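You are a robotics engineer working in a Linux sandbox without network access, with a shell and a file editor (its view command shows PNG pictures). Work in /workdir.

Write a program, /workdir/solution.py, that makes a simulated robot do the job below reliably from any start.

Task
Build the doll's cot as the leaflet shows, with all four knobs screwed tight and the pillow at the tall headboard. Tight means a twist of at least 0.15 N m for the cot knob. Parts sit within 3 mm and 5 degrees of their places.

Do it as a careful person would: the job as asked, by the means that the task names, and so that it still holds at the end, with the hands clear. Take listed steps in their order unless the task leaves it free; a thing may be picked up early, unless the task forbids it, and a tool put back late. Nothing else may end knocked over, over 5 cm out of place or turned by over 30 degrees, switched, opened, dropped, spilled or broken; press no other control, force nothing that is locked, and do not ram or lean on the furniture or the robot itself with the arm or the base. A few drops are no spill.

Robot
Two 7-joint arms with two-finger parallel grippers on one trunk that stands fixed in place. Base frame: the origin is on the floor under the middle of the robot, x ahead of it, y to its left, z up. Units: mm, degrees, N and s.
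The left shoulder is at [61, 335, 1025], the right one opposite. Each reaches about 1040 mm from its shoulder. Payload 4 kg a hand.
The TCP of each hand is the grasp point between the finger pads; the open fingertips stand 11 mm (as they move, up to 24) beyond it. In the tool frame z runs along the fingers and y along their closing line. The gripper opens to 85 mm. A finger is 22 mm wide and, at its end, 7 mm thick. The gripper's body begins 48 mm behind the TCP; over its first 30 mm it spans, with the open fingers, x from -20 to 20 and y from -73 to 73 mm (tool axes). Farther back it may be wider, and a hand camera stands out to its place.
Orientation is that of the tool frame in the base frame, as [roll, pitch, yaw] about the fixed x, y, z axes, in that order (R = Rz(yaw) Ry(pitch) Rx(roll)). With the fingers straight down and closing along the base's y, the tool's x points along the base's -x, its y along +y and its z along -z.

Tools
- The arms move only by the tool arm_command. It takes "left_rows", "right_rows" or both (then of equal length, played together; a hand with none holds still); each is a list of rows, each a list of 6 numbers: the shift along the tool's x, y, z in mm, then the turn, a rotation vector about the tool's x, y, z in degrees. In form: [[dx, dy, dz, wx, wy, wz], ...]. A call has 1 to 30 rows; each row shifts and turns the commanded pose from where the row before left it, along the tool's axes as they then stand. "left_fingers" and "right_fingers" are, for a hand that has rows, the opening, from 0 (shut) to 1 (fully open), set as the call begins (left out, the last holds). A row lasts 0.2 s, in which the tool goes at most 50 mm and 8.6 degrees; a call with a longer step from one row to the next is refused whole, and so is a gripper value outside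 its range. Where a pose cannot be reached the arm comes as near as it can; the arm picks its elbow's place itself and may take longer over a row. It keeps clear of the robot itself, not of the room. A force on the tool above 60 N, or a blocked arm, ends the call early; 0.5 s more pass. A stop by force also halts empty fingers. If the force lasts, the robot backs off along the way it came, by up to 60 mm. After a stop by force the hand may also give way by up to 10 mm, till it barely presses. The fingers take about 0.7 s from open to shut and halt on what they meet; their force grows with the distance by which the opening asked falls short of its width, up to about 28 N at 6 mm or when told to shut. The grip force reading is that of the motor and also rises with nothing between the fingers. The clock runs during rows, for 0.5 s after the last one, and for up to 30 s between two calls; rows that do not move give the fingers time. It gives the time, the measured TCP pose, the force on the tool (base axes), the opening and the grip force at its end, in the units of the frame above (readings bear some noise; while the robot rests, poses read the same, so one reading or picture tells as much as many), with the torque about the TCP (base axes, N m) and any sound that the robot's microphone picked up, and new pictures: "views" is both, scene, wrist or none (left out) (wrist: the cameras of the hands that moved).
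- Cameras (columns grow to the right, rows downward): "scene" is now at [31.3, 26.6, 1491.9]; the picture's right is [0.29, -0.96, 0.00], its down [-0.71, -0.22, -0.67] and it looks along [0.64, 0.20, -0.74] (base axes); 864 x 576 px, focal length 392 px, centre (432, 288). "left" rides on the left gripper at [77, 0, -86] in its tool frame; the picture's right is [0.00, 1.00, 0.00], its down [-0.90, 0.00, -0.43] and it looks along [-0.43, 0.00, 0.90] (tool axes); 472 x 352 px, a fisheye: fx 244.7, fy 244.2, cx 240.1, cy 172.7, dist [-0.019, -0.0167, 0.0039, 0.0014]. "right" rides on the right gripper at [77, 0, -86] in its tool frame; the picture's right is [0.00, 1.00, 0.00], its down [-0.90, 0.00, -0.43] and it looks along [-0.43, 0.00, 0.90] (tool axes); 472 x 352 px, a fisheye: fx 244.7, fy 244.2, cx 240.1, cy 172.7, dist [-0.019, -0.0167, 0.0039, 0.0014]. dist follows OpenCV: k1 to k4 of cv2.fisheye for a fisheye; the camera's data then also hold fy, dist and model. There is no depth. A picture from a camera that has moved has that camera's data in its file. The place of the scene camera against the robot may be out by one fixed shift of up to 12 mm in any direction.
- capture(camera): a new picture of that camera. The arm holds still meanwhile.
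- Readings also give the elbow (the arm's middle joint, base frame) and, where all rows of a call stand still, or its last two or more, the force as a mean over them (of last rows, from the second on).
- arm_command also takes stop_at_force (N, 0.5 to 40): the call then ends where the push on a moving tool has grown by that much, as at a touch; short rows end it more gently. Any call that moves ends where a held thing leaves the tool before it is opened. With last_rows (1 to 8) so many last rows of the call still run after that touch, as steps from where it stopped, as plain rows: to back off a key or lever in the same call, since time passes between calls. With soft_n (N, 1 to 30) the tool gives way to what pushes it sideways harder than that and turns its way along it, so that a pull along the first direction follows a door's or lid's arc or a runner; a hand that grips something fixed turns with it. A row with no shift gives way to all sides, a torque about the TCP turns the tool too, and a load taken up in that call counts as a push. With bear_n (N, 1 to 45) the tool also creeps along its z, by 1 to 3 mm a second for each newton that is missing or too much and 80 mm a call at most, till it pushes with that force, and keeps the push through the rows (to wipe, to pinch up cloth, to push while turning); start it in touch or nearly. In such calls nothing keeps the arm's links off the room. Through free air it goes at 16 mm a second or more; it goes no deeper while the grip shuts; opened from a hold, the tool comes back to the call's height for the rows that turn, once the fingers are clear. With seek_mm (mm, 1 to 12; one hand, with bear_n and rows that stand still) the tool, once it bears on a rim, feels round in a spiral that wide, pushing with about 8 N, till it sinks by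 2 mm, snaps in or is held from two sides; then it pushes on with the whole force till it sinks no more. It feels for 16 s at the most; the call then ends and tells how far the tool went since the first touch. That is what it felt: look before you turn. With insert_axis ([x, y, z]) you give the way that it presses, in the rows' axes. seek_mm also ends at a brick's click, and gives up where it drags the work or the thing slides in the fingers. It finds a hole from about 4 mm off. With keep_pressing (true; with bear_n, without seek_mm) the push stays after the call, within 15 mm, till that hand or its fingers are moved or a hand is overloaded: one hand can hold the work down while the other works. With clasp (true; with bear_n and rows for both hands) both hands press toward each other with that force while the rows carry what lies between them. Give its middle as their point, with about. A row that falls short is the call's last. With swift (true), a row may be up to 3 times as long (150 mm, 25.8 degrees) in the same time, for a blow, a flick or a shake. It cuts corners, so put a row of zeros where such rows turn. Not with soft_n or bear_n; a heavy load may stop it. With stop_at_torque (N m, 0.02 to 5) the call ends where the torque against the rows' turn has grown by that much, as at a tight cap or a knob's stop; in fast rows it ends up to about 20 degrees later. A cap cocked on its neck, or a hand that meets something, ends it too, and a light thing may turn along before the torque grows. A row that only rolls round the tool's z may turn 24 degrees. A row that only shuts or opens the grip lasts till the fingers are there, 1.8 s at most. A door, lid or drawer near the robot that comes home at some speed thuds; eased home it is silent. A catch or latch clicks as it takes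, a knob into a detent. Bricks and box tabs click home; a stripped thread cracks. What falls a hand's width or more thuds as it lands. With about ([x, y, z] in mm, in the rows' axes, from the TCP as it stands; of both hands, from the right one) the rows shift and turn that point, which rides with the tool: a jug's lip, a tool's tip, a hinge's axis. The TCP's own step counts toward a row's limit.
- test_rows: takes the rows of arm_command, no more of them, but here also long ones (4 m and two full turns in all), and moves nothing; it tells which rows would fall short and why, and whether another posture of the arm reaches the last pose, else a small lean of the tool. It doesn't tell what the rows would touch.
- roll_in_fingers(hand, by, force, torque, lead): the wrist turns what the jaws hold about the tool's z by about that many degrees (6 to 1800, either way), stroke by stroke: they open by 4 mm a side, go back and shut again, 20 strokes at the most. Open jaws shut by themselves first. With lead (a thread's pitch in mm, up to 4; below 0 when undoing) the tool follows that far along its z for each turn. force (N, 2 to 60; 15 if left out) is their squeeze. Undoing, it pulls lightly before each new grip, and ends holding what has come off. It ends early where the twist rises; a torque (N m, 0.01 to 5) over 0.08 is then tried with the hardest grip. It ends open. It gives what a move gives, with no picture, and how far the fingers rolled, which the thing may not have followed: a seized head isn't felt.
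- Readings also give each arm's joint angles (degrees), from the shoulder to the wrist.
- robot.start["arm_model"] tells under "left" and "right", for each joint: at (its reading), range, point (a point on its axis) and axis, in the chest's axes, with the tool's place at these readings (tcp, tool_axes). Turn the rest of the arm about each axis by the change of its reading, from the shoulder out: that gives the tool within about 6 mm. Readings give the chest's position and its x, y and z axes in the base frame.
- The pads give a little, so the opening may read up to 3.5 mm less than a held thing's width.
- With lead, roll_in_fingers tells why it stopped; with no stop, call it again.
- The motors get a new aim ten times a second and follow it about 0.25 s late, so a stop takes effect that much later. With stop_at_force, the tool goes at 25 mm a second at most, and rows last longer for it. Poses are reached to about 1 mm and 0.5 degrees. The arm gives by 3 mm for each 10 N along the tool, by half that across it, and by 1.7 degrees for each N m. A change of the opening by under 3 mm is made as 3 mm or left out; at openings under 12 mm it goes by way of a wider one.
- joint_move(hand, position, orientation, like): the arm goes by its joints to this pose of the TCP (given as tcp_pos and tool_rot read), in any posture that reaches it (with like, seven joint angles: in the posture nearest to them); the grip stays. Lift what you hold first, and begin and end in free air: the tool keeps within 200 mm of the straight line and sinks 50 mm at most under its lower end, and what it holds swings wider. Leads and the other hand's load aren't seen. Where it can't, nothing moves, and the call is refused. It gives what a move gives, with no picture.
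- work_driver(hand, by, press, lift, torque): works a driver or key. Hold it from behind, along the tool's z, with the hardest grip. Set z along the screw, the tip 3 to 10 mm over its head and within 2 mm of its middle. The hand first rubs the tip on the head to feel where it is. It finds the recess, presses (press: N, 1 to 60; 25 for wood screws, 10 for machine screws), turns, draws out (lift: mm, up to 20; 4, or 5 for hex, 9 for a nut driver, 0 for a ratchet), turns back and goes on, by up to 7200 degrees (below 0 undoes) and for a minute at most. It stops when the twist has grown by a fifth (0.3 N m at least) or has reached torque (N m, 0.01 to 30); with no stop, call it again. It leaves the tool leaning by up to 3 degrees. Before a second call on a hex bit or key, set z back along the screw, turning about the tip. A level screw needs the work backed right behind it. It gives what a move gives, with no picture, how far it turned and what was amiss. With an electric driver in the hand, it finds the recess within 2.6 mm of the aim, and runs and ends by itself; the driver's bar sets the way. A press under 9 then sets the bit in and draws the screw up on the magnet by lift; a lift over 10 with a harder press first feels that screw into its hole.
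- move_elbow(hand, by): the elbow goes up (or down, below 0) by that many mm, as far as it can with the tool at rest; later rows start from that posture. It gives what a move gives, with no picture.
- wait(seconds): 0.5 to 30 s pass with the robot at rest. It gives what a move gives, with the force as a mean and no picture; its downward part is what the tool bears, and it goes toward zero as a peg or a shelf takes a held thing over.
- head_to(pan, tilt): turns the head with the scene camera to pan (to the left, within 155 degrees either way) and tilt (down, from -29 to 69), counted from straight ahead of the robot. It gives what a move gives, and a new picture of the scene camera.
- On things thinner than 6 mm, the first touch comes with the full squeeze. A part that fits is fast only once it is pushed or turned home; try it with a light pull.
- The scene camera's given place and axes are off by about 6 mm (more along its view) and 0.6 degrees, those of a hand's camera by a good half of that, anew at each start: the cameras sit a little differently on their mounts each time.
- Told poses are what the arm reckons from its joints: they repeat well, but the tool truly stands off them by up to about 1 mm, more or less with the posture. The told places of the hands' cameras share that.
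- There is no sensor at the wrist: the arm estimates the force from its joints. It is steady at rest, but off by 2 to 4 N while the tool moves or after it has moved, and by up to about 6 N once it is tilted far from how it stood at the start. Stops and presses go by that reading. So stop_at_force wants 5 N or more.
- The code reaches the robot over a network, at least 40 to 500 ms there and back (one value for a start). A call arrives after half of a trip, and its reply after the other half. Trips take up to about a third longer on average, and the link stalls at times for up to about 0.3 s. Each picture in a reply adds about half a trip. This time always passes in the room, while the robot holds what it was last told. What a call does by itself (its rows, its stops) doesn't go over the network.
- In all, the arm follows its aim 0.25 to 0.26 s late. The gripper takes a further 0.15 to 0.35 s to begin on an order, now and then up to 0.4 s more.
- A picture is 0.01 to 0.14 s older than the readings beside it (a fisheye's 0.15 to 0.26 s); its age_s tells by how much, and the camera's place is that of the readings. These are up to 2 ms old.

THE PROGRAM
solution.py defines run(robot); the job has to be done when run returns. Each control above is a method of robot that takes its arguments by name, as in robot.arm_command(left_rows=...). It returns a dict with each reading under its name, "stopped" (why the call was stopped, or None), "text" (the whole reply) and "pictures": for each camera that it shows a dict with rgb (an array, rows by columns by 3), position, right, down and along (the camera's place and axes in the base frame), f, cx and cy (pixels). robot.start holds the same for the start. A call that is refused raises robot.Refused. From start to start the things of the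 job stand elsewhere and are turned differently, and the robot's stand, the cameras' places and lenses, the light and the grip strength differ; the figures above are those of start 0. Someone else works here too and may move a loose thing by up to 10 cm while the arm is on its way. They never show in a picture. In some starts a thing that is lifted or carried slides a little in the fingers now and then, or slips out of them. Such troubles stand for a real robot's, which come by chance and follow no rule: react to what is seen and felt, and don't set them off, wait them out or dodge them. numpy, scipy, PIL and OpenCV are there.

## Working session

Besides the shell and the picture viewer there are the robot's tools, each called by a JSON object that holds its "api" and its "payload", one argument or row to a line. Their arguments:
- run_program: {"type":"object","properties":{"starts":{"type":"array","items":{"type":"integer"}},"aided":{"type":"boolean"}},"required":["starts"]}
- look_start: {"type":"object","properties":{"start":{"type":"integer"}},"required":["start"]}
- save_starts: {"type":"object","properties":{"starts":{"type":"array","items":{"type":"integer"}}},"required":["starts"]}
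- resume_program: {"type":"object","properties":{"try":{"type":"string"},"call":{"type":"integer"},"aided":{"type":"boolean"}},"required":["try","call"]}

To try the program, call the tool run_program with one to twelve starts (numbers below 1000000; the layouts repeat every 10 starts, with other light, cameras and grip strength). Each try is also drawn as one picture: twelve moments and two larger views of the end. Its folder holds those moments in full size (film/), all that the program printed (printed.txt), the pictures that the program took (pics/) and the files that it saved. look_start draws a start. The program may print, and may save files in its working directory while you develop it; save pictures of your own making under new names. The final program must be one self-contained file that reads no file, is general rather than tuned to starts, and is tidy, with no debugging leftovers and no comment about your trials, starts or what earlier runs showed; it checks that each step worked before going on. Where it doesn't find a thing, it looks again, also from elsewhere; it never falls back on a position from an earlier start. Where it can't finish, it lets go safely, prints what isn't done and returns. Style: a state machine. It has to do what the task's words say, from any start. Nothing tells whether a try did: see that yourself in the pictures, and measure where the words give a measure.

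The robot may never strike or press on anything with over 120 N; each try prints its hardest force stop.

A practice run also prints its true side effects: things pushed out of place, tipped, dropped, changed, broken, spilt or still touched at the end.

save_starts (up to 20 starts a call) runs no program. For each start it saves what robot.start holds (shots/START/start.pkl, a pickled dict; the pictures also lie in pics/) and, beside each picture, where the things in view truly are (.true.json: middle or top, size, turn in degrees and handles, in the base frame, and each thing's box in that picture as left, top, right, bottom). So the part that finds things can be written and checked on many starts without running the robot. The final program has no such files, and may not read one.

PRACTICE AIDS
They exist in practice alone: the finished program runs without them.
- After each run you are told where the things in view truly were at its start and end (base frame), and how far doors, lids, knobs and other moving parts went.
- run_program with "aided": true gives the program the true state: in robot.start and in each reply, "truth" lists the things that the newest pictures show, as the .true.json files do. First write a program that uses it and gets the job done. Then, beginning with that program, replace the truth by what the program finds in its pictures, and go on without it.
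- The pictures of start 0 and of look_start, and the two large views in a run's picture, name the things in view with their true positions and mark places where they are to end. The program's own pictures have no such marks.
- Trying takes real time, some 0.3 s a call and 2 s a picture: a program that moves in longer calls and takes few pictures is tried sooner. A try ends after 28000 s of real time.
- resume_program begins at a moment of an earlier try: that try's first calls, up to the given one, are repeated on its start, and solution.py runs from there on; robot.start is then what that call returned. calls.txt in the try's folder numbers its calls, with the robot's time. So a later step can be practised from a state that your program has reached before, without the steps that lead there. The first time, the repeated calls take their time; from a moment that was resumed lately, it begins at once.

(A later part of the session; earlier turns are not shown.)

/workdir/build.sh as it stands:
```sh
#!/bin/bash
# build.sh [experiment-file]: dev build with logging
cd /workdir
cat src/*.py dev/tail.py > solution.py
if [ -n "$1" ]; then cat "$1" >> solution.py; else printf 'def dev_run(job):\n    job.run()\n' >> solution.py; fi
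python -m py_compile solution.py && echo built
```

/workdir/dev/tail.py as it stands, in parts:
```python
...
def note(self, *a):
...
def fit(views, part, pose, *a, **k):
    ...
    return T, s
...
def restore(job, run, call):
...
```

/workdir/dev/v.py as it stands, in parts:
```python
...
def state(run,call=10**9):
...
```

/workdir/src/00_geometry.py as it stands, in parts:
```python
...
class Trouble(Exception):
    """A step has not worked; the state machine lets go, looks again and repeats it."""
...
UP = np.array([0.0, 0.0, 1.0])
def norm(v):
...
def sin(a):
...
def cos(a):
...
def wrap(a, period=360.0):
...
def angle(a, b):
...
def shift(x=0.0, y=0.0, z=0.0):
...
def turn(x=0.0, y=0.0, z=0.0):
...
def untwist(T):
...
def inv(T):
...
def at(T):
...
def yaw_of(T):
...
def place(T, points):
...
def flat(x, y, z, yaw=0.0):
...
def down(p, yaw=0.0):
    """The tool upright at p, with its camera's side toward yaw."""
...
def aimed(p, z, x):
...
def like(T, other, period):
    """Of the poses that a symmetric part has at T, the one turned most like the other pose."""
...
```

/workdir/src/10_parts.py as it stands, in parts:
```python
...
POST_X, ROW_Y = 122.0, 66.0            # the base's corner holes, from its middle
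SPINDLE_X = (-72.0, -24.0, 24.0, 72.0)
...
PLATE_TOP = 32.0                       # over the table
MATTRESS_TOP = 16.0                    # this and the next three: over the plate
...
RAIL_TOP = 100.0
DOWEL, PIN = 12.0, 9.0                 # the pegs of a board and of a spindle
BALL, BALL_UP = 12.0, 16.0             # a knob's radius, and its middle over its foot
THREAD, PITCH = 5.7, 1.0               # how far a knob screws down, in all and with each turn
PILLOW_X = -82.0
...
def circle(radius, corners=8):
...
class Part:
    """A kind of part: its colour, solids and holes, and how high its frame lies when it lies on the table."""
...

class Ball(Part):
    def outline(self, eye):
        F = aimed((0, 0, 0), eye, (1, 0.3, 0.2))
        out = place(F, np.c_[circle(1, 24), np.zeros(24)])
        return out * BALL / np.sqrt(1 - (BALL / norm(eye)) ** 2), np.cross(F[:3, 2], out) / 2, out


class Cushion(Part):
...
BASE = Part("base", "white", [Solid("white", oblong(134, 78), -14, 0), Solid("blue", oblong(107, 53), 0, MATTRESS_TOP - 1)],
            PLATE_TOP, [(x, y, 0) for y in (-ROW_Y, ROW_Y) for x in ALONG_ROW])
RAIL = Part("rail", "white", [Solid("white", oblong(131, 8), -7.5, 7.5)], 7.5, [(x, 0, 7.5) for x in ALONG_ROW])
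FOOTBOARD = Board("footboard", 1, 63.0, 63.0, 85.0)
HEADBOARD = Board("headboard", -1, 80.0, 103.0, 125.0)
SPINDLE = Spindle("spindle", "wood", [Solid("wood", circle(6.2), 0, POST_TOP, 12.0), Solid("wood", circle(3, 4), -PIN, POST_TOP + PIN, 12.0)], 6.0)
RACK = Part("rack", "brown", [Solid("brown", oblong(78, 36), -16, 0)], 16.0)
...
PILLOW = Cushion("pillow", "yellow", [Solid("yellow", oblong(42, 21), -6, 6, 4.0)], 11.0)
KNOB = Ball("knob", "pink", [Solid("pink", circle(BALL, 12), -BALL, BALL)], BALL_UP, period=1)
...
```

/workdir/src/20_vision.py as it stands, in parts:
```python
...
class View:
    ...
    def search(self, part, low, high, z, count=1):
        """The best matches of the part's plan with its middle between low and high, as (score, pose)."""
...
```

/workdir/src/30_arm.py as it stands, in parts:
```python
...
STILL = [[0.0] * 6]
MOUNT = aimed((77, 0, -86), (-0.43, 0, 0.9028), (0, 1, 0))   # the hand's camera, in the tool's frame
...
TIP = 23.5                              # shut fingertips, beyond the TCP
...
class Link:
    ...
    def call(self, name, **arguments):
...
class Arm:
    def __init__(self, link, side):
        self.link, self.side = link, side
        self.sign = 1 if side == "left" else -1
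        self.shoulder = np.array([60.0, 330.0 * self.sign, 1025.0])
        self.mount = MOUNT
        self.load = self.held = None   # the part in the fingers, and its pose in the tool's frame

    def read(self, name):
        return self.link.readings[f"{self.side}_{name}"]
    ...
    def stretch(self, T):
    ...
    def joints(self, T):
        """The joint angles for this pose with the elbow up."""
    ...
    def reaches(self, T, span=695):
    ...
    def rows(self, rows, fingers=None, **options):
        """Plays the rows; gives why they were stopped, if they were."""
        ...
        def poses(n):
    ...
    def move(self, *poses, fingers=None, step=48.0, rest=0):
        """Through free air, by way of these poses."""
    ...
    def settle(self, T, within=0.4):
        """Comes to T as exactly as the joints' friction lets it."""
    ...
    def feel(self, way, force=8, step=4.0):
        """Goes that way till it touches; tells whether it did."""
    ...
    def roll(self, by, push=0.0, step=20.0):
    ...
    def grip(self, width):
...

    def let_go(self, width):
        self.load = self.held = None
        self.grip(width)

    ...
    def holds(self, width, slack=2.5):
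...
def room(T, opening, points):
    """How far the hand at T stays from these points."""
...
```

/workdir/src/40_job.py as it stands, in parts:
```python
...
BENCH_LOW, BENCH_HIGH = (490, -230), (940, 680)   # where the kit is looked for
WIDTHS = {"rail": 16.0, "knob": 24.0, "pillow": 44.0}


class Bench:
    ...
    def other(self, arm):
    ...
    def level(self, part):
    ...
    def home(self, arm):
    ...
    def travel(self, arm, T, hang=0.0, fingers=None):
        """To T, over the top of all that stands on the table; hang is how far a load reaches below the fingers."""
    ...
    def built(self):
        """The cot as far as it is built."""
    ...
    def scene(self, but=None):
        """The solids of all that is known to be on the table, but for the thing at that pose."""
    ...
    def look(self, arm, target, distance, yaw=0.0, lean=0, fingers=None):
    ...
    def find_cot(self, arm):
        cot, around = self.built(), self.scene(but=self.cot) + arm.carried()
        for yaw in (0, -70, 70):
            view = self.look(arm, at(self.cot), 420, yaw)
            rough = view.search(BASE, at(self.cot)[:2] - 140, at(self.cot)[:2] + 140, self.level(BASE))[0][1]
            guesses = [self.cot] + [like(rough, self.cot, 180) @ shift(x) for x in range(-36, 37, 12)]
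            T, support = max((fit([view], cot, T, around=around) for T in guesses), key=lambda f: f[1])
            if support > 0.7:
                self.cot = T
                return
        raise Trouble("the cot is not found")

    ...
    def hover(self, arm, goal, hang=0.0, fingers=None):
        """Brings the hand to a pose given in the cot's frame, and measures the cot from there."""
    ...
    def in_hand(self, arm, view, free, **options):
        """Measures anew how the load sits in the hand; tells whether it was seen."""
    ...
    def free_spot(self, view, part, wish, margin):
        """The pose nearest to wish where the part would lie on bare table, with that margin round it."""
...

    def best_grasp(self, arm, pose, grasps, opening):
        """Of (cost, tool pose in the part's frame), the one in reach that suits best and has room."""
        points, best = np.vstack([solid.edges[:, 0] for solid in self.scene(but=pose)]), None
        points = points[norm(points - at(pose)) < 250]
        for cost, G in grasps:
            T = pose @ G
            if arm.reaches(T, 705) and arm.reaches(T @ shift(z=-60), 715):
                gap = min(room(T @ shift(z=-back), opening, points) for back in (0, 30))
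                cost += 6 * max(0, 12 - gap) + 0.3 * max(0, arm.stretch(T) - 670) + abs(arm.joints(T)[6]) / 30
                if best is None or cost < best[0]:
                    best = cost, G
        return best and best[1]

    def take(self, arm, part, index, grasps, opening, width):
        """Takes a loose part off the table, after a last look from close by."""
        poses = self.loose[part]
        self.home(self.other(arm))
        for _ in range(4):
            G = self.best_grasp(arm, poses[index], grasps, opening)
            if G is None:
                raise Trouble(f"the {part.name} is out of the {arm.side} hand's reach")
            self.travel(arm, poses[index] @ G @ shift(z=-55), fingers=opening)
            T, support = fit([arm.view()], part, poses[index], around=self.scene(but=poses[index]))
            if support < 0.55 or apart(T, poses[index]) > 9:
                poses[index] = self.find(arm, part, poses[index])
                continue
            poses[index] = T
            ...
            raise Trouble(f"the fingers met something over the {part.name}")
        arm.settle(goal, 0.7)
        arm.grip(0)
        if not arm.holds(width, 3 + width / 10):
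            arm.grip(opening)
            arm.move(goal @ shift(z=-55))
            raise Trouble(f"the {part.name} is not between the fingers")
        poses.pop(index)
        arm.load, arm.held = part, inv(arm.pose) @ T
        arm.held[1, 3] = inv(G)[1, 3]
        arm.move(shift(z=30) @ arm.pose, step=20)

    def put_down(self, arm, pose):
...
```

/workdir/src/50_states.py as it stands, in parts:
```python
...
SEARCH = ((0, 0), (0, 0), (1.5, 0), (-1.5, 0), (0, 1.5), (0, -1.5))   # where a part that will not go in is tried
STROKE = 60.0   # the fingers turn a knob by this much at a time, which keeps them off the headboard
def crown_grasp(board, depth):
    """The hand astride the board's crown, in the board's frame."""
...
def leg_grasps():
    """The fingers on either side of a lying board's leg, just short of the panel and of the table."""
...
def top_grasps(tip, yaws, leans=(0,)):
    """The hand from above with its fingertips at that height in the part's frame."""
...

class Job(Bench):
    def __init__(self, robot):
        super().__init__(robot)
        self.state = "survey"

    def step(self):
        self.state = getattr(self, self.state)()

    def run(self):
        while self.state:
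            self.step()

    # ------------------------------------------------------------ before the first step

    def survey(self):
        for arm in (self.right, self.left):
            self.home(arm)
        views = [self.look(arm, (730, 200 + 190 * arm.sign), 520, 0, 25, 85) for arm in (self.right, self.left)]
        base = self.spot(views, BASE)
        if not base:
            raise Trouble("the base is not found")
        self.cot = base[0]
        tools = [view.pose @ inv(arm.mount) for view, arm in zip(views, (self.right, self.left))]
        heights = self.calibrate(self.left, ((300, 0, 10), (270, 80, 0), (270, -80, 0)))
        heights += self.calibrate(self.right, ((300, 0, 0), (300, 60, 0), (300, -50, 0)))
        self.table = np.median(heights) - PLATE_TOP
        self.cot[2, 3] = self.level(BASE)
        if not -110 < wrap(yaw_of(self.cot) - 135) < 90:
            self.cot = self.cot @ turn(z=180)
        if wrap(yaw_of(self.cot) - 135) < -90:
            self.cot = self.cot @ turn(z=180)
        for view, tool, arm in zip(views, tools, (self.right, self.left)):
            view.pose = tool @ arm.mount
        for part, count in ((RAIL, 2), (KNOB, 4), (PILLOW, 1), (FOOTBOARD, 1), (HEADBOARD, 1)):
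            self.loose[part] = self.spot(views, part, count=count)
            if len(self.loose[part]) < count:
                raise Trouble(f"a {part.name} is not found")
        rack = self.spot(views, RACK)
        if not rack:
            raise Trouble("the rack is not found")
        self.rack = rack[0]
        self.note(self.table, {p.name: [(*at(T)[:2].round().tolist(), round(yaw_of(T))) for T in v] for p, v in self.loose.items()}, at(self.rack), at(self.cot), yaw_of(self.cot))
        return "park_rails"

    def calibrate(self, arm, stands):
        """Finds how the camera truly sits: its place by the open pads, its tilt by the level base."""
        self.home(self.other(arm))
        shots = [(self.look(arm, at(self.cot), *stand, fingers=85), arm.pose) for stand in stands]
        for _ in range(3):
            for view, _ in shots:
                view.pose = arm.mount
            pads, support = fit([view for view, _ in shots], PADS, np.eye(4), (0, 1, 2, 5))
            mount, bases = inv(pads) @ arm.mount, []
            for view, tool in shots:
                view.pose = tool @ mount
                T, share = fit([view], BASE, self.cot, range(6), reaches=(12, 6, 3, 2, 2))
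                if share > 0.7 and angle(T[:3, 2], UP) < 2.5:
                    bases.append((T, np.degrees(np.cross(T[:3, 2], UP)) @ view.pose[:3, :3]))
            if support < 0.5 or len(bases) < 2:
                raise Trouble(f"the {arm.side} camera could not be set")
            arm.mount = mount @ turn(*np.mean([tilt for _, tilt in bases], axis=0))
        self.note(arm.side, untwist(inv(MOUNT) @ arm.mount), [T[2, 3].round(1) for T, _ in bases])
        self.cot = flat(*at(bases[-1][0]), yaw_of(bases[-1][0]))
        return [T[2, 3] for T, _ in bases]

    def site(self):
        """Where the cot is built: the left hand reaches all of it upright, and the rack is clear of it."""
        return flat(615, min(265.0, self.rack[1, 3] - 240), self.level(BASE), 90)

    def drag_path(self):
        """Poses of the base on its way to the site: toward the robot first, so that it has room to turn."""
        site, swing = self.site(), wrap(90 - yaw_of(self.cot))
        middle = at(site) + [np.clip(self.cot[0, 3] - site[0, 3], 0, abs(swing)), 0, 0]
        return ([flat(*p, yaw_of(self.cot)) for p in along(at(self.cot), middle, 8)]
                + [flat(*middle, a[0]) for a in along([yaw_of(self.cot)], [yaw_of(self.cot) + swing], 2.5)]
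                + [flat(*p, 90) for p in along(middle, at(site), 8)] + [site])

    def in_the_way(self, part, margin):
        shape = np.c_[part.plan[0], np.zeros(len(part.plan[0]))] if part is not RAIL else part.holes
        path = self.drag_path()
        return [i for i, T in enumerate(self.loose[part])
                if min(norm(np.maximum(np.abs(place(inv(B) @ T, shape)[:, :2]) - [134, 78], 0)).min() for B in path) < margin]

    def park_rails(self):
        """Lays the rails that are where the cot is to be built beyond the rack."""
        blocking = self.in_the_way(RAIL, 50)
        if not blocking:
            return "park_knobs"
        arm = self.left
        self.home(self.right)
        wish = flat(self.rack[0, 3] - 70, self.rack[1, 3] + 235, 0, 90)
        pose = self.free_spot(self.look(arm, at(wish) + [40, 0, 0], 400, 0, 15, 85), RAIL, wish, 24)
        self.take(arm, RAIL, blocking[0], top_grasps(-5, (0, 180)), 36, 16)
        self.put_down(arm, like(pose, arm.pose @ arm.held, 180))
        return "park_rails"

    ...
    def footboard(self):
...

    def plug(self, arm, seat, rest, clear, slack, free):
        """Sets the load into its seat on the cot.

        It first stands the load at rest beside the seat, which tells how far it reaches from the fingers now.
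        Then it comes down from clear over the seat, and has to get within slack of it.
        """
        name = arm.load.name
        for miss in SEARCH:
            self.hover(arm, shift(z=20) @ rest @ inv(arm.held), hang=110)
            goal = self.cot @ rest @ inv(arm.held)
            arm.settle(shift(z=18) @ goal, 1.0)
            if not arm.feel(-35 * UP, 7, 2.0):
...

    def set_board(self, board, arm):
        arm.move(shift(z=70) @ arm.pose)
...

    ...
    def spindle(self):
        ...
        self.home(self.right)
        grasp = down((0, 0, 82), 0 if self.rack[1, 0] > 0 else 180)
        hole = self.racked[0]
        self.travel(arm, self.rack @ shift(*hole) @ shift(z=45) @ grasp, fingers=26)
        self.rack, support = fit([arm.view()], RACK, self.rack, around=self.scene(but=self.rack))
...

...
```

View /workdir/runs/019_start2/film.png

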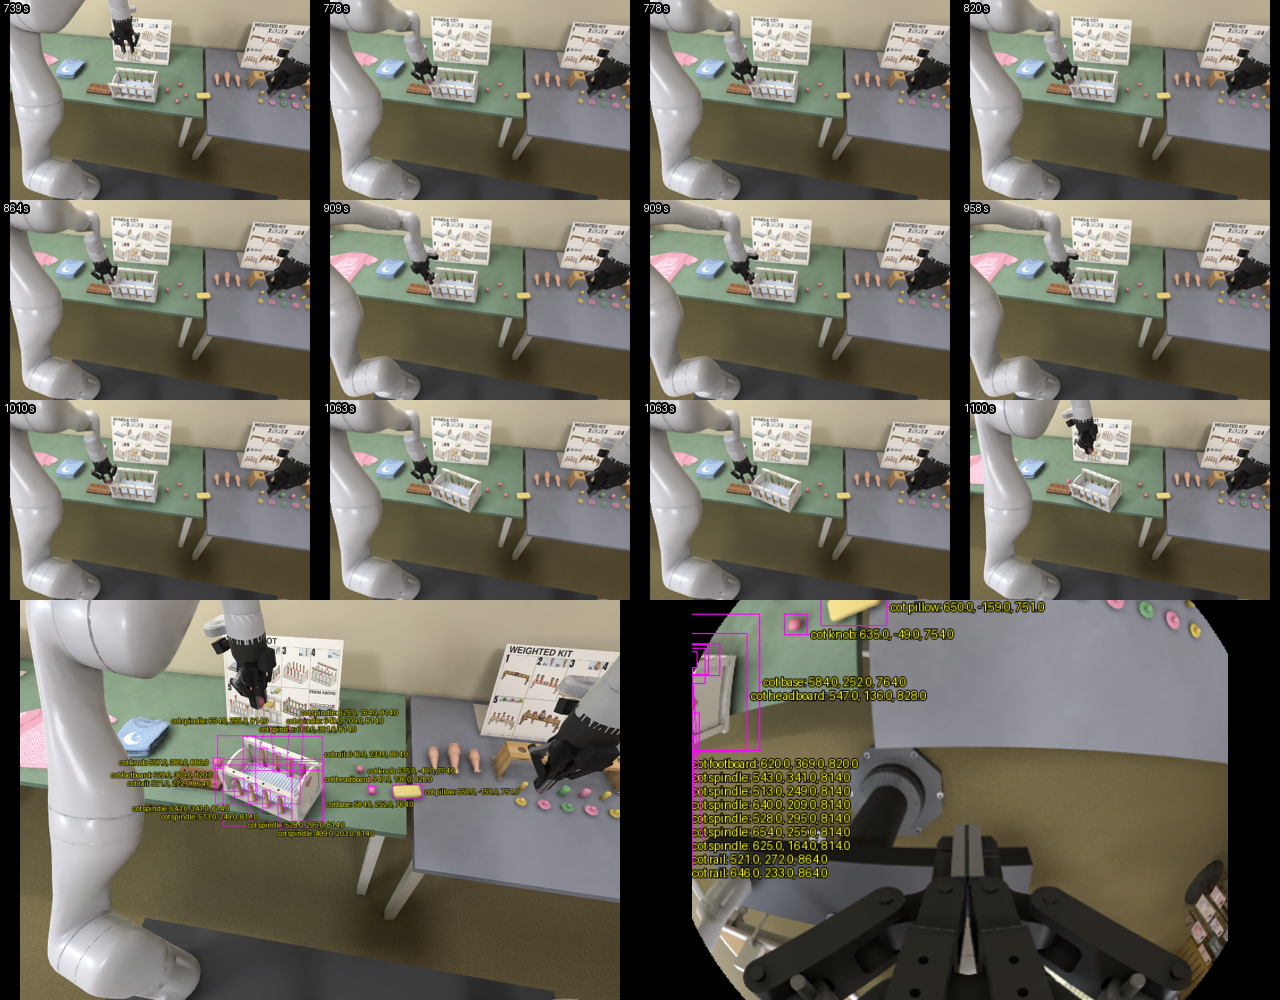

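```bash
cd /workdir && cp -r src old/src_b && python - <<'E'
import re
p='src/10_parts.py'; s=open(p).read()
s=s.replace('''class Ball(Part):
    def outline(self, eye):
        F = aimed((0, 0, 0), eye, (1, 0.3, 0.2))
        out = place(F, np.c_[circle(1, 24), np.zeros(24)])
        return out * BALL / np.sqrt(1 - (BALL / norm(eye)) ** 2), np.cross(F[:3, 2], out) / 2, out
''','''class Ball(Part):
    def outline(self, eye):
        """All of the ball's rim but its lowest quarter, where the collar shows."""
        F = aimed((0, 0, 0), eye, UP + [1e-3, 0, 0])
        out = place(F, np.c_[circle(1, 48), np.zeros(48)][np.abs(np.arange(48) - 24) > 6])
        return out * BALL / np.sqrt(1 - (BALL / norm(eye)) ** 2), np.cross(F[:3, 2], out) / 2, out
''')
s=s.replace('''RAIL = Part(''','''MATTRESS = Part("mattress", "blue", BASE.solids[1:], PLATE_TOP + MATTRESS_TOP)
RAIL = Part(''')
open(p,'w').write(s)

p='src/30_arm.py'; s=open(p).read()
s=s.replace('''        self.load = self.held = None   # the part in the fingers, and its pose in the tool's frame
''','''        self.load = self.held = None   # the part in the fingers, and its pose in the tool's frame
        self.width = 0.0               # the opening that it was gripped with
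''')
s=s.replace('''    def let_go(self, width):
        self.load = self.held = None
''','''    def hold(self, part, held):
        self.load, self.held, self.width = part, held, self.opening

    def let_go(self, width):
        self.load = self.held = None
''')
open(p,'w').write(s)

p='src/40_job.py'; s=open(p).read()
s=s.replace('''            rough = view.search(BASE, at(self.cot)[:2] - 140, at(self.cot)[:2] + 140, self.level(BASE))[0][1]
            guesses = [self.cot] + [like(rough, self.cot, 180) @ shift(x) for x in range(-36, 37, 12)]
            T, support = max((fit([view], cot, T, around=around) for T in guesses), key=lambda f: f[1])
            if support > 0.7:
''','''            rough = view.search(MATTRESS, at(self.cot)[:2] - 140, at(self.cot)[:2] + 140, self.level(MATTRESS))[0][1]
            guesses = [like(rough, self.cot, 180) @ shift(x, y, -MATTRESS_TOP) for x in (-24, -12, 0, 12, 24) for y in (-9, 0, 9)]
            T, support = max((fit([view], cot, T, around=around) for T in guesses + [self.cot]), key=lambda f: f[1])
            if support > 0.55:
''')
s=s.replace('''        arm.load, arm.held = part, inv(arm.pose) @ T
''','''        arm.hold(part, inv(arm.pose) @ T)
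''')
open(p,'w').write(s)

p='src/50_states.py'; s=open(p).read()
i=s.index('class Job(Bench):'); j=s.index('    # ------------------------------------------------------------ before the first step')
s=s[:i]+'''class Job(Bench):
    """The state machine. Each state is a method; it names the next one, or leaves that to choose."""

    def __init__(self, robot):
        super().__init__(robot)
        self.state = "survey"
        self.troubles = Counter()
        self.unpressed = None   # a board that stands in its holes and is still to be pressed home
        self.stud = None        # where a knob stands that is still to be screwed down
        self.laid = False
        self.heel = 53.0        # from the hand's middle to that of the pillow that it pushes

    def step(self):
        self.state = getattr(self, self.state)() or "choose"

    def run(self):
        while self.state != "end":
            try:
                self.step()
            except Trouble as trouble:
                print(f"{self.state}: {trouble}")
                self.note('TROUBLE', trouble)
                stage = tuple(self.undone())
                self.troubles[stage] += 1
                self.state = "recover" if self.troubles[stage] < 4 else "end"

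    def undone(self):
        counts = (("boards", 2 - len(self.boards)), ("spindles", 8 - len(self.spindles)), ("rails", 2 - len(self.rails)),
                  ("knobs", 4 - len(self.knobs)), ("pillow", 1 - self.laid))
        return [f"{name} ({count})" for name, count in counts if count]

    def choose(self):
        """The next thing to do, in the leaflet's order."""
        load = self.left.load or self.right.load
        if self.rack is None:
            return "survey"
        if self.unpressed:
            return "press_board"
        if not self.boards and load in (RAIL, KNOB):
            return "park"
        if not self.boards and not load and (self.in_the_way(RAIL, 50) or self.in_the_way(KNOB, 25)):
            return "clear_way"
        if self.boards and not load and self.off_site():
            return "bring_near"
        if len(self.boards) < 2:
            return "set_board" if self.taker.load else "hand_over" if load else "fetch_board"
        if len(self.spindles) < 8:
            return "set_spindle" if load else "fetch_spindle"
        if len(self.rails) < 2:
            return "set_rail" if load else "fetch_rail"
        if self.right.load:
            return "park"
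        if len(self.knobs) < 4:
            return "screw" if self.stud else "set_knob" if load else "fetch_knob"
        if not self.laid:
            return "lay_pillow" if load else "nudge" if self.in_cot(self.loose[PILLOW][0]) else "fetch_pillow"
        return "finish"

    def recover(self):
        """Notes what has left the fingers, gets the hands clear and measures the cot anew."""
        for arm in (self.left, self.right):
            arm.rows(STILL * 4)
            if arm.load and not arm.holds(arm.width, 3):
                T = arm.pose @ arm.held
                self.note('LOST', arm.load.name, at(T))
                if arm.load is SPINDLE:
                    self.link.call("capture", camera="scene")
                    return "end"
                self.loose[arm.load].insert(0, flat(*at(T)[:2], self.level(arm.load), yaw_of(T)))
                arm.load = None
            if not arm.load:
                arm.grip(min(arm.opening + 14, 85))
                if arm.pose[2, 3] < self.table + 240:
                    arm.move(arm.pose @ shift(z=-50))
        for arm in (self.left, self.right):
            if not arm.load:
                self.home(arm)
        if self.rack is not None and not self.right.load:
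            self.find_cot(self.left)

    def finish(self):
        for arm in (self.left, self.right):
            self.home(arm)
        return "end"

'''+s[j:]

s=s.replace('''at(self.rack), at(self.cot), yaw_of(self.cot))
        return "park_rails"
''','''at(self.rack), at(self.cot), yaw_of(self.cot))
''')
i=s.index('    def park_rails(self):'); j=s.index('    def plug(self')
s=s[:i]+'''    def off_site(self):
        miss = untwist(inv(self.site()) @ self.cot)
        slack = 1 if len(self.boards) < 2 else 3
        return norm(miss[:2]) > 14 * slack or abs(miss[5]) > 5 * slack

    def clear_way(self):
        """Picks up what lies where the cot is to be built."""
        part, blocking = next((part, blocking) for part, margin in ((RAIL, 50), (KNOB, 25))
                              for blocking in [self.in_the_way(part, margin)] if blocking)
        self.ferry(part, blocking[0])

    def ferry(self, part, index):
        """Picks up a part that is to lie elsewhere, with a hand that reaches both places."""
        arm = self.right if part is not RAIL and self.best_grasp(self.right, self.loose[part][index], GRASPS[part]) is not None else self.left
        wish = flat(self.rack[0, 3] - 70, self.rack[1, 3] + 235, 0, 90) if part is RAIL else flat(560, 10, 0)
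        self.home(self.other(arm))
        self.parking = self.free_spot(self.look(arm, at(wish) + [30, 0, 0], 380, 0, 15, 85), part, wish, 26)
        self.take(arm, part, index, GRASPS[part])

    def park(self):
        arm = self.left if self.left.load else self.right
        options = [self.parking @ turn(z=a) for a in np.arange(0, 360, max(arm.load.period, 15))]
        self.put_down(arm, min(options, key=lambda T: abs(arm.joints(T @ inv(arm.held))[6]) / 3 + arm.stretch(T @ inv(arm.held))))

    # ------------------------------------------------------------ step 2: the boards

    @property
    def board(self):
        return HEADBOARD if self.boards else FOOTBOARD

    @property
    def taker(self):
        return self.right if self.boards else self.left

    def fetch_board(self):
        self.take(self.other(self.taker), self.board, 0, GRASPS[self.board])

    def hand_over(self):
        """The hand that has lifted the board by a leg gives it to the other, which takes it by the crown."""
        board, taker, giver = self.board, self.taker, self.other(self.taker)
        rise = 53 - angle(giver.held[:3, 2], -UP) / 2
        s = taker.sign
        station = aimed((640, -10 - 50 * s, self.table + 130), (0, -s * sin(rise), cos(rise)), (s, 0, 0))
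        self.travel(giver, station @ inv(giver.held), hang=30)
        if not self.in_hand(giver, giver.view(), range(6), reaches=(14, 8, 5, 3, 2, 2)):
            raise Trouble(f"the {board.name} is not seen in the hand")
        pose, G = giver.pose @ giver.held, crown_grasp(board, 22)
        taker.move(pose @ G @ shift(z=-130), pose @ G @ shift(z=-55), fingers=40)
        taker.settle(pose @ G @ shift(z=-55), 0.8)
        if taker.feel(at(pose @ G) - at(taker.pose), 9):
            raise Trouble(f"the {taker.side} hand met the {board.name}")
        taker.grip(0)
        if not taker.holds(8):
            raise Trouble(f"the {taker.side} hand has not got the {board.name}")
        taker.hold(board, inv(G))
        giver.let_go(36)
        stand = aimed((0, 0, 0), (0, s * cos(68), -sin(68)), (0, s, 0))
        stand = shift(*place(pose, [0, 45, 0]) - 220 * stand[:3, 2]) @ stand @ turn(y=6) @ shift(*-at(MOUNT))
        giver.move(giver.pose @ shift(z=-60), stand)
        if not self.in_hand(taker, giver.view(), (0, 1, 5), reaches=(12, 8, 5, 3, 2, 2)):
            raise Trouble(f"the {board.name} is not seen in the hand")
        self.home(giver)
        taker.move(shift(z=70) @ taker.pose)

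'''+s[j:]
i=s.index('    def set_board(self, board, arm):')
s=s[:i]+'''    def set_board(self):
        board, arm = self.board, self.taker
        self.plug(arm, board.seat, shift(0, -8, DOWEL) @ board.seat, DOWEL + 3, 5, (0, 2))
        arm.let_go(30)
        self.boards.append(board)
        self.unpressed = board
        arm.move(arm.pose @ shift(z=-60))

    def press_board(self):
        board = self.unpressed
        arm, s = self.left if board is FOOTBOARD else self.right, board.end
        lean = next((a for a in range(0, 40, 5) if arm.reaches(self.cot @ board.seat @ aimed(
            (0, board.top + 40, 0), (s * sin(a), -cos(a), 0), (0, 0, 1)), 690)), 35)
        way = np.array([s * sin(lean), -cos(lean), 0])
        tips = [board.seat @ aimed([0, board.top + 7 * sin(lean), 0] - TIP * way, way, (0, 0, side)) for side in (1, -1)]
        goal = min(tips, key=lambda T: abs(arm.joints(self.cot @ T)[6]))
        self.hover(arm, shift(z=25) @ goal, fingers=0)
        goal = self.cot @ goal
        arm.move(shift(z=14) @ goal)
        arm.feel(-25 * UP, 8, 3.0)
        touch = at(arm.pose) - at(goal)
        arm.feel(-35 * UP, 25, 2.5)
        self.note('press', touch, at(arm.pose) - at(goal), arm.read('force'))
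        arm.move(shift(z=40) @ goal)
        self.unpressed = None

    def bring_near(self):
        """Slides the base to the site by its footboard."""
        arm, grasp = self.left, FOOTBOARD.seat @ crown_grasp(FOOTBOARD, 32)
        self.home(self.right)
        self.hover(arm, grasp @ shift(z=-65), fingers=30)
        arm.move(self.cot @ grasp @ shift(z=-60))
        if arm.feel(at(self.cot @ grasp) - at(arm.pose), 9):
            raise Trouble("the hand met the footboard")
        arm.grip(0)
        if not arm.holds(8):
            raise Trouble("the footboard is not between the fingers")
        path = [arm.pose] + [B @ inv(self.cot) @ arm.pose for B in self.drag_path()]
        arm.rows([untwist(inv(a) @ b) for a, b in zip(path, path[1:])])
        self.cot, self.unpressed = self.site(), FOOTBOARD
        arm.grip(30)
        arm.move(arm.pose @ shift(z=-70))
        self.find_cot(arm)

    # ------------------------------------------------------------ step 3: the spindles

    def fetch_spindle(self):
        arm = self.left
        self.home(self.right)
        grasp = down((0, 0, 82), 0 if self.rack[1, 0] > 0 else 180)
        grasp = down((0, 0, 82), -yaw_of(self.rack))
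        hole = self.racked[0]
        self.travel(arm, self.rack @ shift(*hole) @ shift(z=45) @ grasp, fingers=26)
        self.rack, support = fit([arm.view()], RACK, self.rack, around=self.scene(but=self.rack))
        goal = self.rack @ shift(*hole) @ grasp
        arm.settle(shift(z=40) @ goal, 0.6)
        if arm.feel(at(goal) - at(arm.pose), 9):
            raise Trouble("the fingers met a spindle")
        arm.settle(goal, 0.6)
        arm.grip(0)
        if not arm.holds(11.7):
            raise Trouble("no spindle is between the fingers")
        self.racked.pop(0)
        arm.hold(SPINDLE, inv(grasp) @ turn(z=yaw_of(grasp)))
        arm.move(shift(z=25) @ arm.pose, step=15)

    def set_spindle(self):
        arm = self.left
        hole = next((x, y) for y in (-ROW_Y, ROW_Y) for x in SPINDLE_X if (x, y) not in self.spindles)
        self.plug(arm, shift(*hole), shift(*hole) @ shift(-14, 0, PIN), PIN + 3, 3, (0, 1))
        arm.let_go(26)
        self.spindles.append(hole)
        arm.move(shift(z=50) @ arm.pose)

    # ------------------------------------------------------------ step 4: the rails

    def fetch_rail(self):
        self.take(self.left, RAIL, 0, GRASPS[RAIL])

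    def set_rail(self):
        arm = self.left
        row = next(y for y in (-ROW_Y, ROW_Y) if y not in self.rails)
        seat = flat(0, row, RAIL_TOP - RAIL.height, yaw_of(arm.held))
        for miss in SEARCH:
            view = self.hover(arm, shift(z=42) @ seat @ inv(arm.held), hang=20)
            if not self.in_hand(arm, view, (0, 1, 2, 4, 5)):
                raise Trouble("the rail is not seen in the hand")
            over = self.cot @ shift(*miss, 27) @ seat @ inv(arm.held)
            arm.move(over)
            arm.settle(over)
            for force in (8, 12, 14):
                arm.feel(-(arm.pose[2, 3] - over[2, 3] + 42) * UP, force, 1.5)
                self.in_hand(arm, arm.view(), (0, 1, 2, 4, 5))
                high = place(inv(self.cot @ seat) @ arm.pose @ arm.held, [[-POST_X, 0, 0], [POST_X, 0, 0]])[:, 2]
                self.note('rail ends', high)
                if not 2 < high.max() < 20:
                    break
            if high.max() <= 2:
                break
            arm.move(shift(z=30) @ arm.pose, step=10)
        else:
            raise Trouble("the rail does not go onto its studs")
        arm.let_go(32)
        self.rails.append(row)
        arm.move(shift(z=50) @ arm.pose)

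    # ------------------------------------------------------------ step 5: the knobs

    def fetch(self, part, index, grasps):
        """Takes the part with the left hand, or has the right one bring it into its reach."""
        if self.best_grasp(self.left, self.loose[part][index], grasps) is None:
            self.ferry(part, index)
        else:
            self.take(self.left, part, index, grasps)

    def fetch_knob(self):
        self.fetch(KNOB, np.argmin([self.left.stretch(down(at(T))) for T in self.loose[KNOB]]), top_grasps(-11, range(0, 360, 15)))

    def set_knob(self):
        arm = self.left
        x, y = next((x, y) for x in (POST_X, -POST_X) for y in (ROW_Y, -ROW_Y) if (x, y) not in self.knobs)
        arm.held = shift(*at(arm.held)) @ turn(x=180)
        seat = flat(x, y, RAIL_TOP + BALL_UP + THREAD, -90)
        self.plug(arm, seat, shift(-28 * np.sign(x), 0, -THREAD) @ seat, 6, 1.2, (0,))
        arm.roll(STROKE / 2, push=1.0)
        arm.let_go(35)
        self.stud = x, y
        arm.move(shift(z=30) @ arm.pose)

    def knob_height(self, stud):
        """How far the knob on that stud stands over its seat."""
        seat = shift(*stud, RAIL_TOP + BALL_UP)
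        view = self.hover(self.left, seat @ down((0, 20, 60), -90), fingers=35)
        T, support = fit([view], KNOB, self.cot @ seat @ shift(z=THREAD / 2), (2,), reaches=(5, 3, 2, 2))
        self.note('knob high', round(T[2, 3] - (self.cot @ seat)[2, 3], 1), round(support, 2))
        if support < 0.5:
            raise Trouble("the knob is not on its stud")
        return T[2, 3] - (self.cot @ seat)[2, 3]

    def screw(self):
        """Turns the knob stroke by stroke till it resists, then on with the hardest grip, till it resists for good."""
        arm = self.left
        self.knob_height(self.stud)
        start = self.cot @ shift(*self.stud, RAIL_TOP + BALL_UP - 6) @ down((0, 0, TIP), STROKE / 2 - 90)
        arm.move(shift(z=30) @ start)
        arm.settle(shift(z=30) @ start, 0.6)
        if arm.feel(at(start) - at(arm.pose), 9):
            raise Trouble("the fingers met the knob")
        forced = False
        for stroke in range(int(1.5 * THREAD / PITCH * 360 / STROKE)):
            if stroke % 6 == 0:
                self.link.call("move_elbow", hand=arm.side, by=200)
            arm.move(start)
            reply = self.link.call("roll_in_fingers", hand=arm.side, by=STROKE, force=15, torque=0.2, lead=PITCH)
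            resists = reply["stopped"]
            if resists:
                self.note('roll', stroke, reply["stopped"], reply["fingers rolled"])
            if resists and forced:
                break
            forced = bool(resists)
            if resists:
                arm.move(start)
                arm.grip(0)
                arm.roll(STROKE, step=5)
                self.note('hard', arm.read('torque')[2], arm.read('grasp_force'))
                arm.grip(35)
        else:
            raise Trouble("the knob does not get tight")
        arm.move(shift(z=30) @ arm.pose)
        if self.knob_height(self.stud) > 2.5:
            raise Trouble("the knob sticks before it is down")
        self.knobs.append(self.stud)
        self.stud = None

    # ------------------------------------------------------------ step 6: the pillow

    def in_cot(self, pose):
        return (np.abs(place(inv(self.cot), at(pose))[:2]) < [POST_X, ROW_Y]).all()

    def fetch_pillow(self):
        self.fetch(PILLOW, 0, top_grasps(-7, (0, 180), (7,)))

    def lay_pillow(self):
        """Lays the pillow on the mattress, as near to the headboard as the hand has room."""
        arm = self.left
        seat = flat(-28, 0, MATTRESS_TOP + PILLOW.height, yaw_of(arm.held) - 90)
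        self.hover(arm, shift(z=125) @ seat @ inv(arm.held))
        goal = self.cot @ seat @ inv(arm.held)
        arm.move(shift(z=100) @ goal)
        arm.settle(shift(z=100) @ goal, 0.7)
        arm.feel(-80 * UP, 9)
        arm.settle(shift(z=20) @ goal, 0.5)
        arm.feel(-20.5 * UP, 7, 3.0)
        self.note('pillow', at(arm.pose) - at(goal), arm.opening, arm.read('grasp_force'))
        arm.let_go(56)
        self.loose[PILLOW].append(self.cot @ seat)
        arm.move(shift(z=60) @ arm.pose, shift(z=125) @ arm.pose)

    def nudge(self):
        """Pushes the pillow along the mattress with the back of a finger, a little short at first."""
        arm, hand = self.left, top_grasps(MATTRESS_TOP + 2, (-90,), (7,))[0][1]
        pushed = None
        for _ in range(6):
            view = self.hover(arm, shift(0, 12, 135) @ hand, fingers=48)
            guess = self.loose[PILLOW][0]
            T, support = fit([view], PILLOW, guess, around=self.scene(but=guess), reaches=(14, 8, 5, 3, 2, 2))
            if support < 0.5:
                raise Trouble("the pillow is not seen on the mattress")
            self.loose[PILLOW][0] = T
            x, y, _ = place(inv(self.cot), at(T))
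            askew = wrap(yaw_of(inv(self.cot) @ T) - 90, 180)
            self.note('pillow at', round(x, 1), round(y, 1), round(askew, 1), round(support, 2), pushed)
            if pushed is not None:
                self.heel = pushed - x
            if x < PILLOW_X + 1.2:
                self.laid = True
                return
            goal = PILLOW_X + (5 if x > PILLOW_X + 12 else 0)
            start = self.cot @ shift(x + self.heel + 6, y) @ hand
            arm.move(shift(z=100) @ start)
            arm.settle(shift(z=100) @ start, 0.7)
            if arm.feel(-100 * UP, 9):
                raise Trouble("the fingers met something in the cot")
            arm.settle(start, 0.5)
            arm.feel(at(self.cot @ shift(goal + self.heel, y) @ hand) - at(arm.pose), 9, 3.0)
            pushed = place(inv(self.cot), at(arm.pose))[0]
            self.loose[PILLOW][0] = self.cot @ shift(goal - x) @ inv(self.cot) @ T
            back = self.cot @ shift(6) @ inv(self.cot) @ arm.pose
            arm.move(back, shift(z=135) @ back)
        raise Trouble("the pillow does not get to the headboard")
'''
s=s.replace('''        grasp = down((0, 0, 82), 0 if self.rack[1, 0] > 0 else 180)
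        grasp = down((0, 0, 82), -yaw_of(self.rack))
''','''        grasp = down((0, 0, 82), 0 if self.rack[1, 0] > 0 else 180)
''')
s=s.replace('''class Job(Bench):
    """The state''','''GRASPS = {RAIL: top_grasps(-5, (0, 180)), KNOB: top_grasps(-10, range(0, 360, 15), (0, 10, 20)),
          PILLOW: top_grasps(-7, (0, 180), (0, 15)), FOOTBOARD: leg_grasps(), HEADBOARD: leg_grasps()}


class Job(Bench):
    """The state''')
open(p,'w').write(s)

p='src/40_job.py'; s=open(p).read()
s=s.replace('''WIDTHS = {"rail": 16.0, "knob": 24.0, "pillow": 44.0}
''','''WIDTHS = {RAIL: 16.0, KNOB: 24.0, PILLOW: 44.0, FOOTBOARD: 16.0, HEADBOARD: 16.0}   # where they are gripped
SPARE = 18.0   # the fingers open by this much more
''')
s=s.replace("def best_grasp(self, arm, pose, grasps, opening):","def best_grasp(self, arm, part, pose, grasps):")
s=s.replace("room(T @ shift(z=-back), opening, points)","room(T @ shift(z=-back), WIDTHS[part] + SPARE, points)")
s=s.replace("def take(self, arm, part, index, grasps, opening, width):","def take(self, arm, part, index, grasps):")
s=s.replace('''        poses = self.loose[part]
        self.home''','''        poses, width, opening = self.loose[part], WIDTHS[part], WIDTHS[part] + SPARE
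        self.home''')
s=s.replace("self.best_grasp(arm, poses[index], grasps, opening)","self.best_grasp(arm, part, poses[index], grasps)")
open(p,'w').write(s)
p='src/50_states.py'; s=open(p).read()
s=s.replace("self.best_grasp(self.right, self.loose[part][index], GRASPS[part])","self.best_grasp(self.right, part, self.loose[part][index], GRASPS[part])")
s=s.replace("self.best_grasp(self.left, self.loose[part][index], grasps)","self.best_grasp(self.left, part, self.loose[part][index], grasps)")
open(p,'w').write(s)
E
grep -n "self.rack\[1, 0\]" src/*.py; cat > dev/e3.py <<'E'
def dev_run(job):
    restore(job,'013_start2',408); job.table-=0.5
    for T in job.loose[KNOB]: T[2,3]=job.level(KNOB)
    job.state='choose'; job.run()
E
./build.sh dev/e3.py && python -c "
import sys; sys.path.insert(0,'dev')
from v import *
st=state('013_start2',408); print(st['rack'], st['rails'], st['boards'])"
```

```text
src/50_states.py:334:        grasp = down((0, 0, 82), 0 if self.rack[1, 0] > 0 else 180)
built
[[ -0.    -1.     0.   599.48]
 [  1.    -0.     0.   500.67]
 [  0.     0.     1.   756.47]
 [  0.     0.     0.     1.  ]] [-66.0, 66.0] [<v.Board object at 0x7fb3e6f73770>, <v.Board object at 0x7fb3e093d310>]
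```

{"api": "resume_program", "payload": {
  "try": "013_start2",
  "call": 408,
  "aided": true
}}

```text
start 2: the program ran to its end; ended at 2238 s after 489 calls; force stops 0; side effects: cot knob is still touched; picture: runs/020_start2/film.png
truly, at the start (base frame, mm): cot base middle [734.0, 256.0, 764.0], turned -94.0 degrees; cot headboard middle [771.0, 552.0, 748.0], turned -174.0 degrees; cot footboard middle [893.0, -17.0, 748.0], turned -147.0 degrees; cot spindle middle [580.0, 565.0, 798.0], turned -90.0 degrees; cot spindle middle [580.0, 525.0, 798.0], turned -90.0 degrees; cot spindle middle [580.0, 485.0, 798.0], turned -90.0 degrees; cot spindle middle [580.0, 445.0, 798.0], turned -90.0 degrees; cot spindle middle [620.0, 565.0, 798.0], turned -90.0 degrees; cot spindle middle [620.0, 525.0, 798.0], turned -90.0 degrees; cot spindle middle [620.0, 485.0, 798.0], turned -90.0 degrees; cot spindle middle [620.0, 445.0, 798.0], turned -90.0 degrees; cot rail middle [564.0, 210.0, 747.0], turned -98.0 degrees; cot rail middle [620.0, 250.0, 747.0], turned -90.0 degrees; cot pillow middle [650.0, -159.0, 751.0], turned 13.0 degrees; cot knob middle [635.0, -49.0, 754.0], turned -161.0 degrees; cot knob middle [580.0, 0.0, 754.0], turned -7.0 degrees
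truly, at the end (base frame, mm): cot base middle [618.0, 265.0, 764.0], turned -89.0 degrees; cot headboard middle [620.0, 143.0, 828.0], turned -90.0 degrees; cot footboard middle [617.0, 387.0, 820.0], turned 91.0 degrees; cot spindle middle [552.0, 336.0, 814.0], turned -90.0 degrees; cot spindle middle [553.0, 240.0, 814.0], turned -90.0 degrees; cot spindle middle [684.0, 337.0, 814.0], turned -89.0 degrees; cot spindle middle [685.0, 241.0, 814.0], turned -90.0 degrees; cot spindle middle [552.0, 288.0, 814.0], turned -90.0 degrees; cot spindle middle [554.0, 192.0, 814.0], turned -89.0 degrees; cot spindle middle [684.0, 289.0, 814.0], turned -89.0 degrees; cot spindle middle [685.0, 193.0, 814.0], turned -89.0 degrees; cot rail middle [553.0, 264.0, 864.0], turned -89.0 degrees; cot rail middle [684.0, 265.0, 864.0], turned 91.0 degrees; cot pillow middle [650.0, -159.0, 751.0], turned 13.0 degrees; cot knob middle [554.0, 143.0, 886.0], turned 158.0 degrees; cot knob middle [551.0, 386.0, 886.0], turned -43.0 degrees
b in hand [0. 0. 0. 0. 0. 0.] 0.0
[429 774.6] high [0.  0.1 0. ]
[432 778.0] == choose
[432 778.0] == screw
[434 781.3] knob high 5.7 0.77
[518 1128.7] roll 35 the twist at the wrist rose to the torque asked for 31.0
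[521 1134.3] hard 0.33 39.0
[525 1150.8] roll 36 the twist at the wrist rose to the torque asked for 1.0
[528 1155.0] knob high 0.2 0.71
[528 1155.0] == choose
[528 1155.0] == fetch_knob
[536 1168.9] == choose
[536 1168.9] == set_knob
[544 1188.4] knob slid 0.1
[545 1189.3] knob in hand [0.47 0.   0.   0.   0.   0.  ] 0.92
[552 1203.7] knob slid 0.0
[553 1204.6] knob in hand [ 0.16 -0.    0.    0.    0.    0.  ] 0.92
[560 1214.6] high [ 0.4 -0.1  0.1]
[563 1218.0] == choose
[563 1218.0] == screw
[565 1221.3] knob high 1.7 0.91
[646 1566.0] roll 35 the twist at the wrist rose to the torque asked for 47.0
[649 1571.6] hard 0.31 38.7
[653 1588.1] roll 36 the twist at the wrist rose to the torque asked for 1.0
[656 1592.3] knob high -4.0 1.0
[656 1592.3] == choose
[656 1592.3] == fetch_knob
[669 1611.6] == choose
[669 1611.6] == set_knob
set_knob: the left hand did not get there
[670 1614.3] TROUBLE the left hand did not get there
[670 1614.3] == recover
[675 1623.1] == choose
[675 1623.1] == set_knob
[679 1632.5] knob slid 0.1
[680 1633.4] knob in hand [0.25 0.   0.   0.   0.   0.  ] 0.0
[687 1643.3] high [ 0.3 -0.5  0.1]
[690 1646.7] == choose
[690 1646.7] == screw
[692 1650.0] knob high 6.2 0.87
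[774 1996.8] roll 35 the twist at the wrist rose to the torque asked for 46.0
[777 2002.8] hard -0.01 38.8
[781 2019.9] roll 36 the twist at the wrist rose to the torque asked for 2.0
[784 2023.8] knob high -0.2 0.89
[784 2023.8] == choose
[784 2023.8] == fetch_knob
[801 2051.2] == choose
[801 2051.2] == park
[805 2059.6] == choose
[805 2059.6] == fetch_knob
[818 2080.4] == choose
[818 2080.4] == set_knob
set_knob: the cot does not stay where it was seen
[834 2113.7] TROUBLE the cot does not stay where it was seen
[834 2113.7] == recover
[839 2121.9] == choose
[839 2121.9] == set_knob
set_knob: the cot does not stay where it was seen
[855 2155.4] TROUBLE the cot does not stay where it was seen
[855 2155.4] == recover
[860 2162.9] == choose
[860 2162.9] == set_knob
set_knob: the cot does not stay where it was seen
[876 2196.5] TROUBLE the cot does not stay where it was seen
[876 2196.5] == recover
[881 2204.5] == choose
[881 2204.5] == set_knob
set_knob: the cot does not stay where it was seen
[897 2238.2] TROUBLE the cot does not stay where it was seen
```

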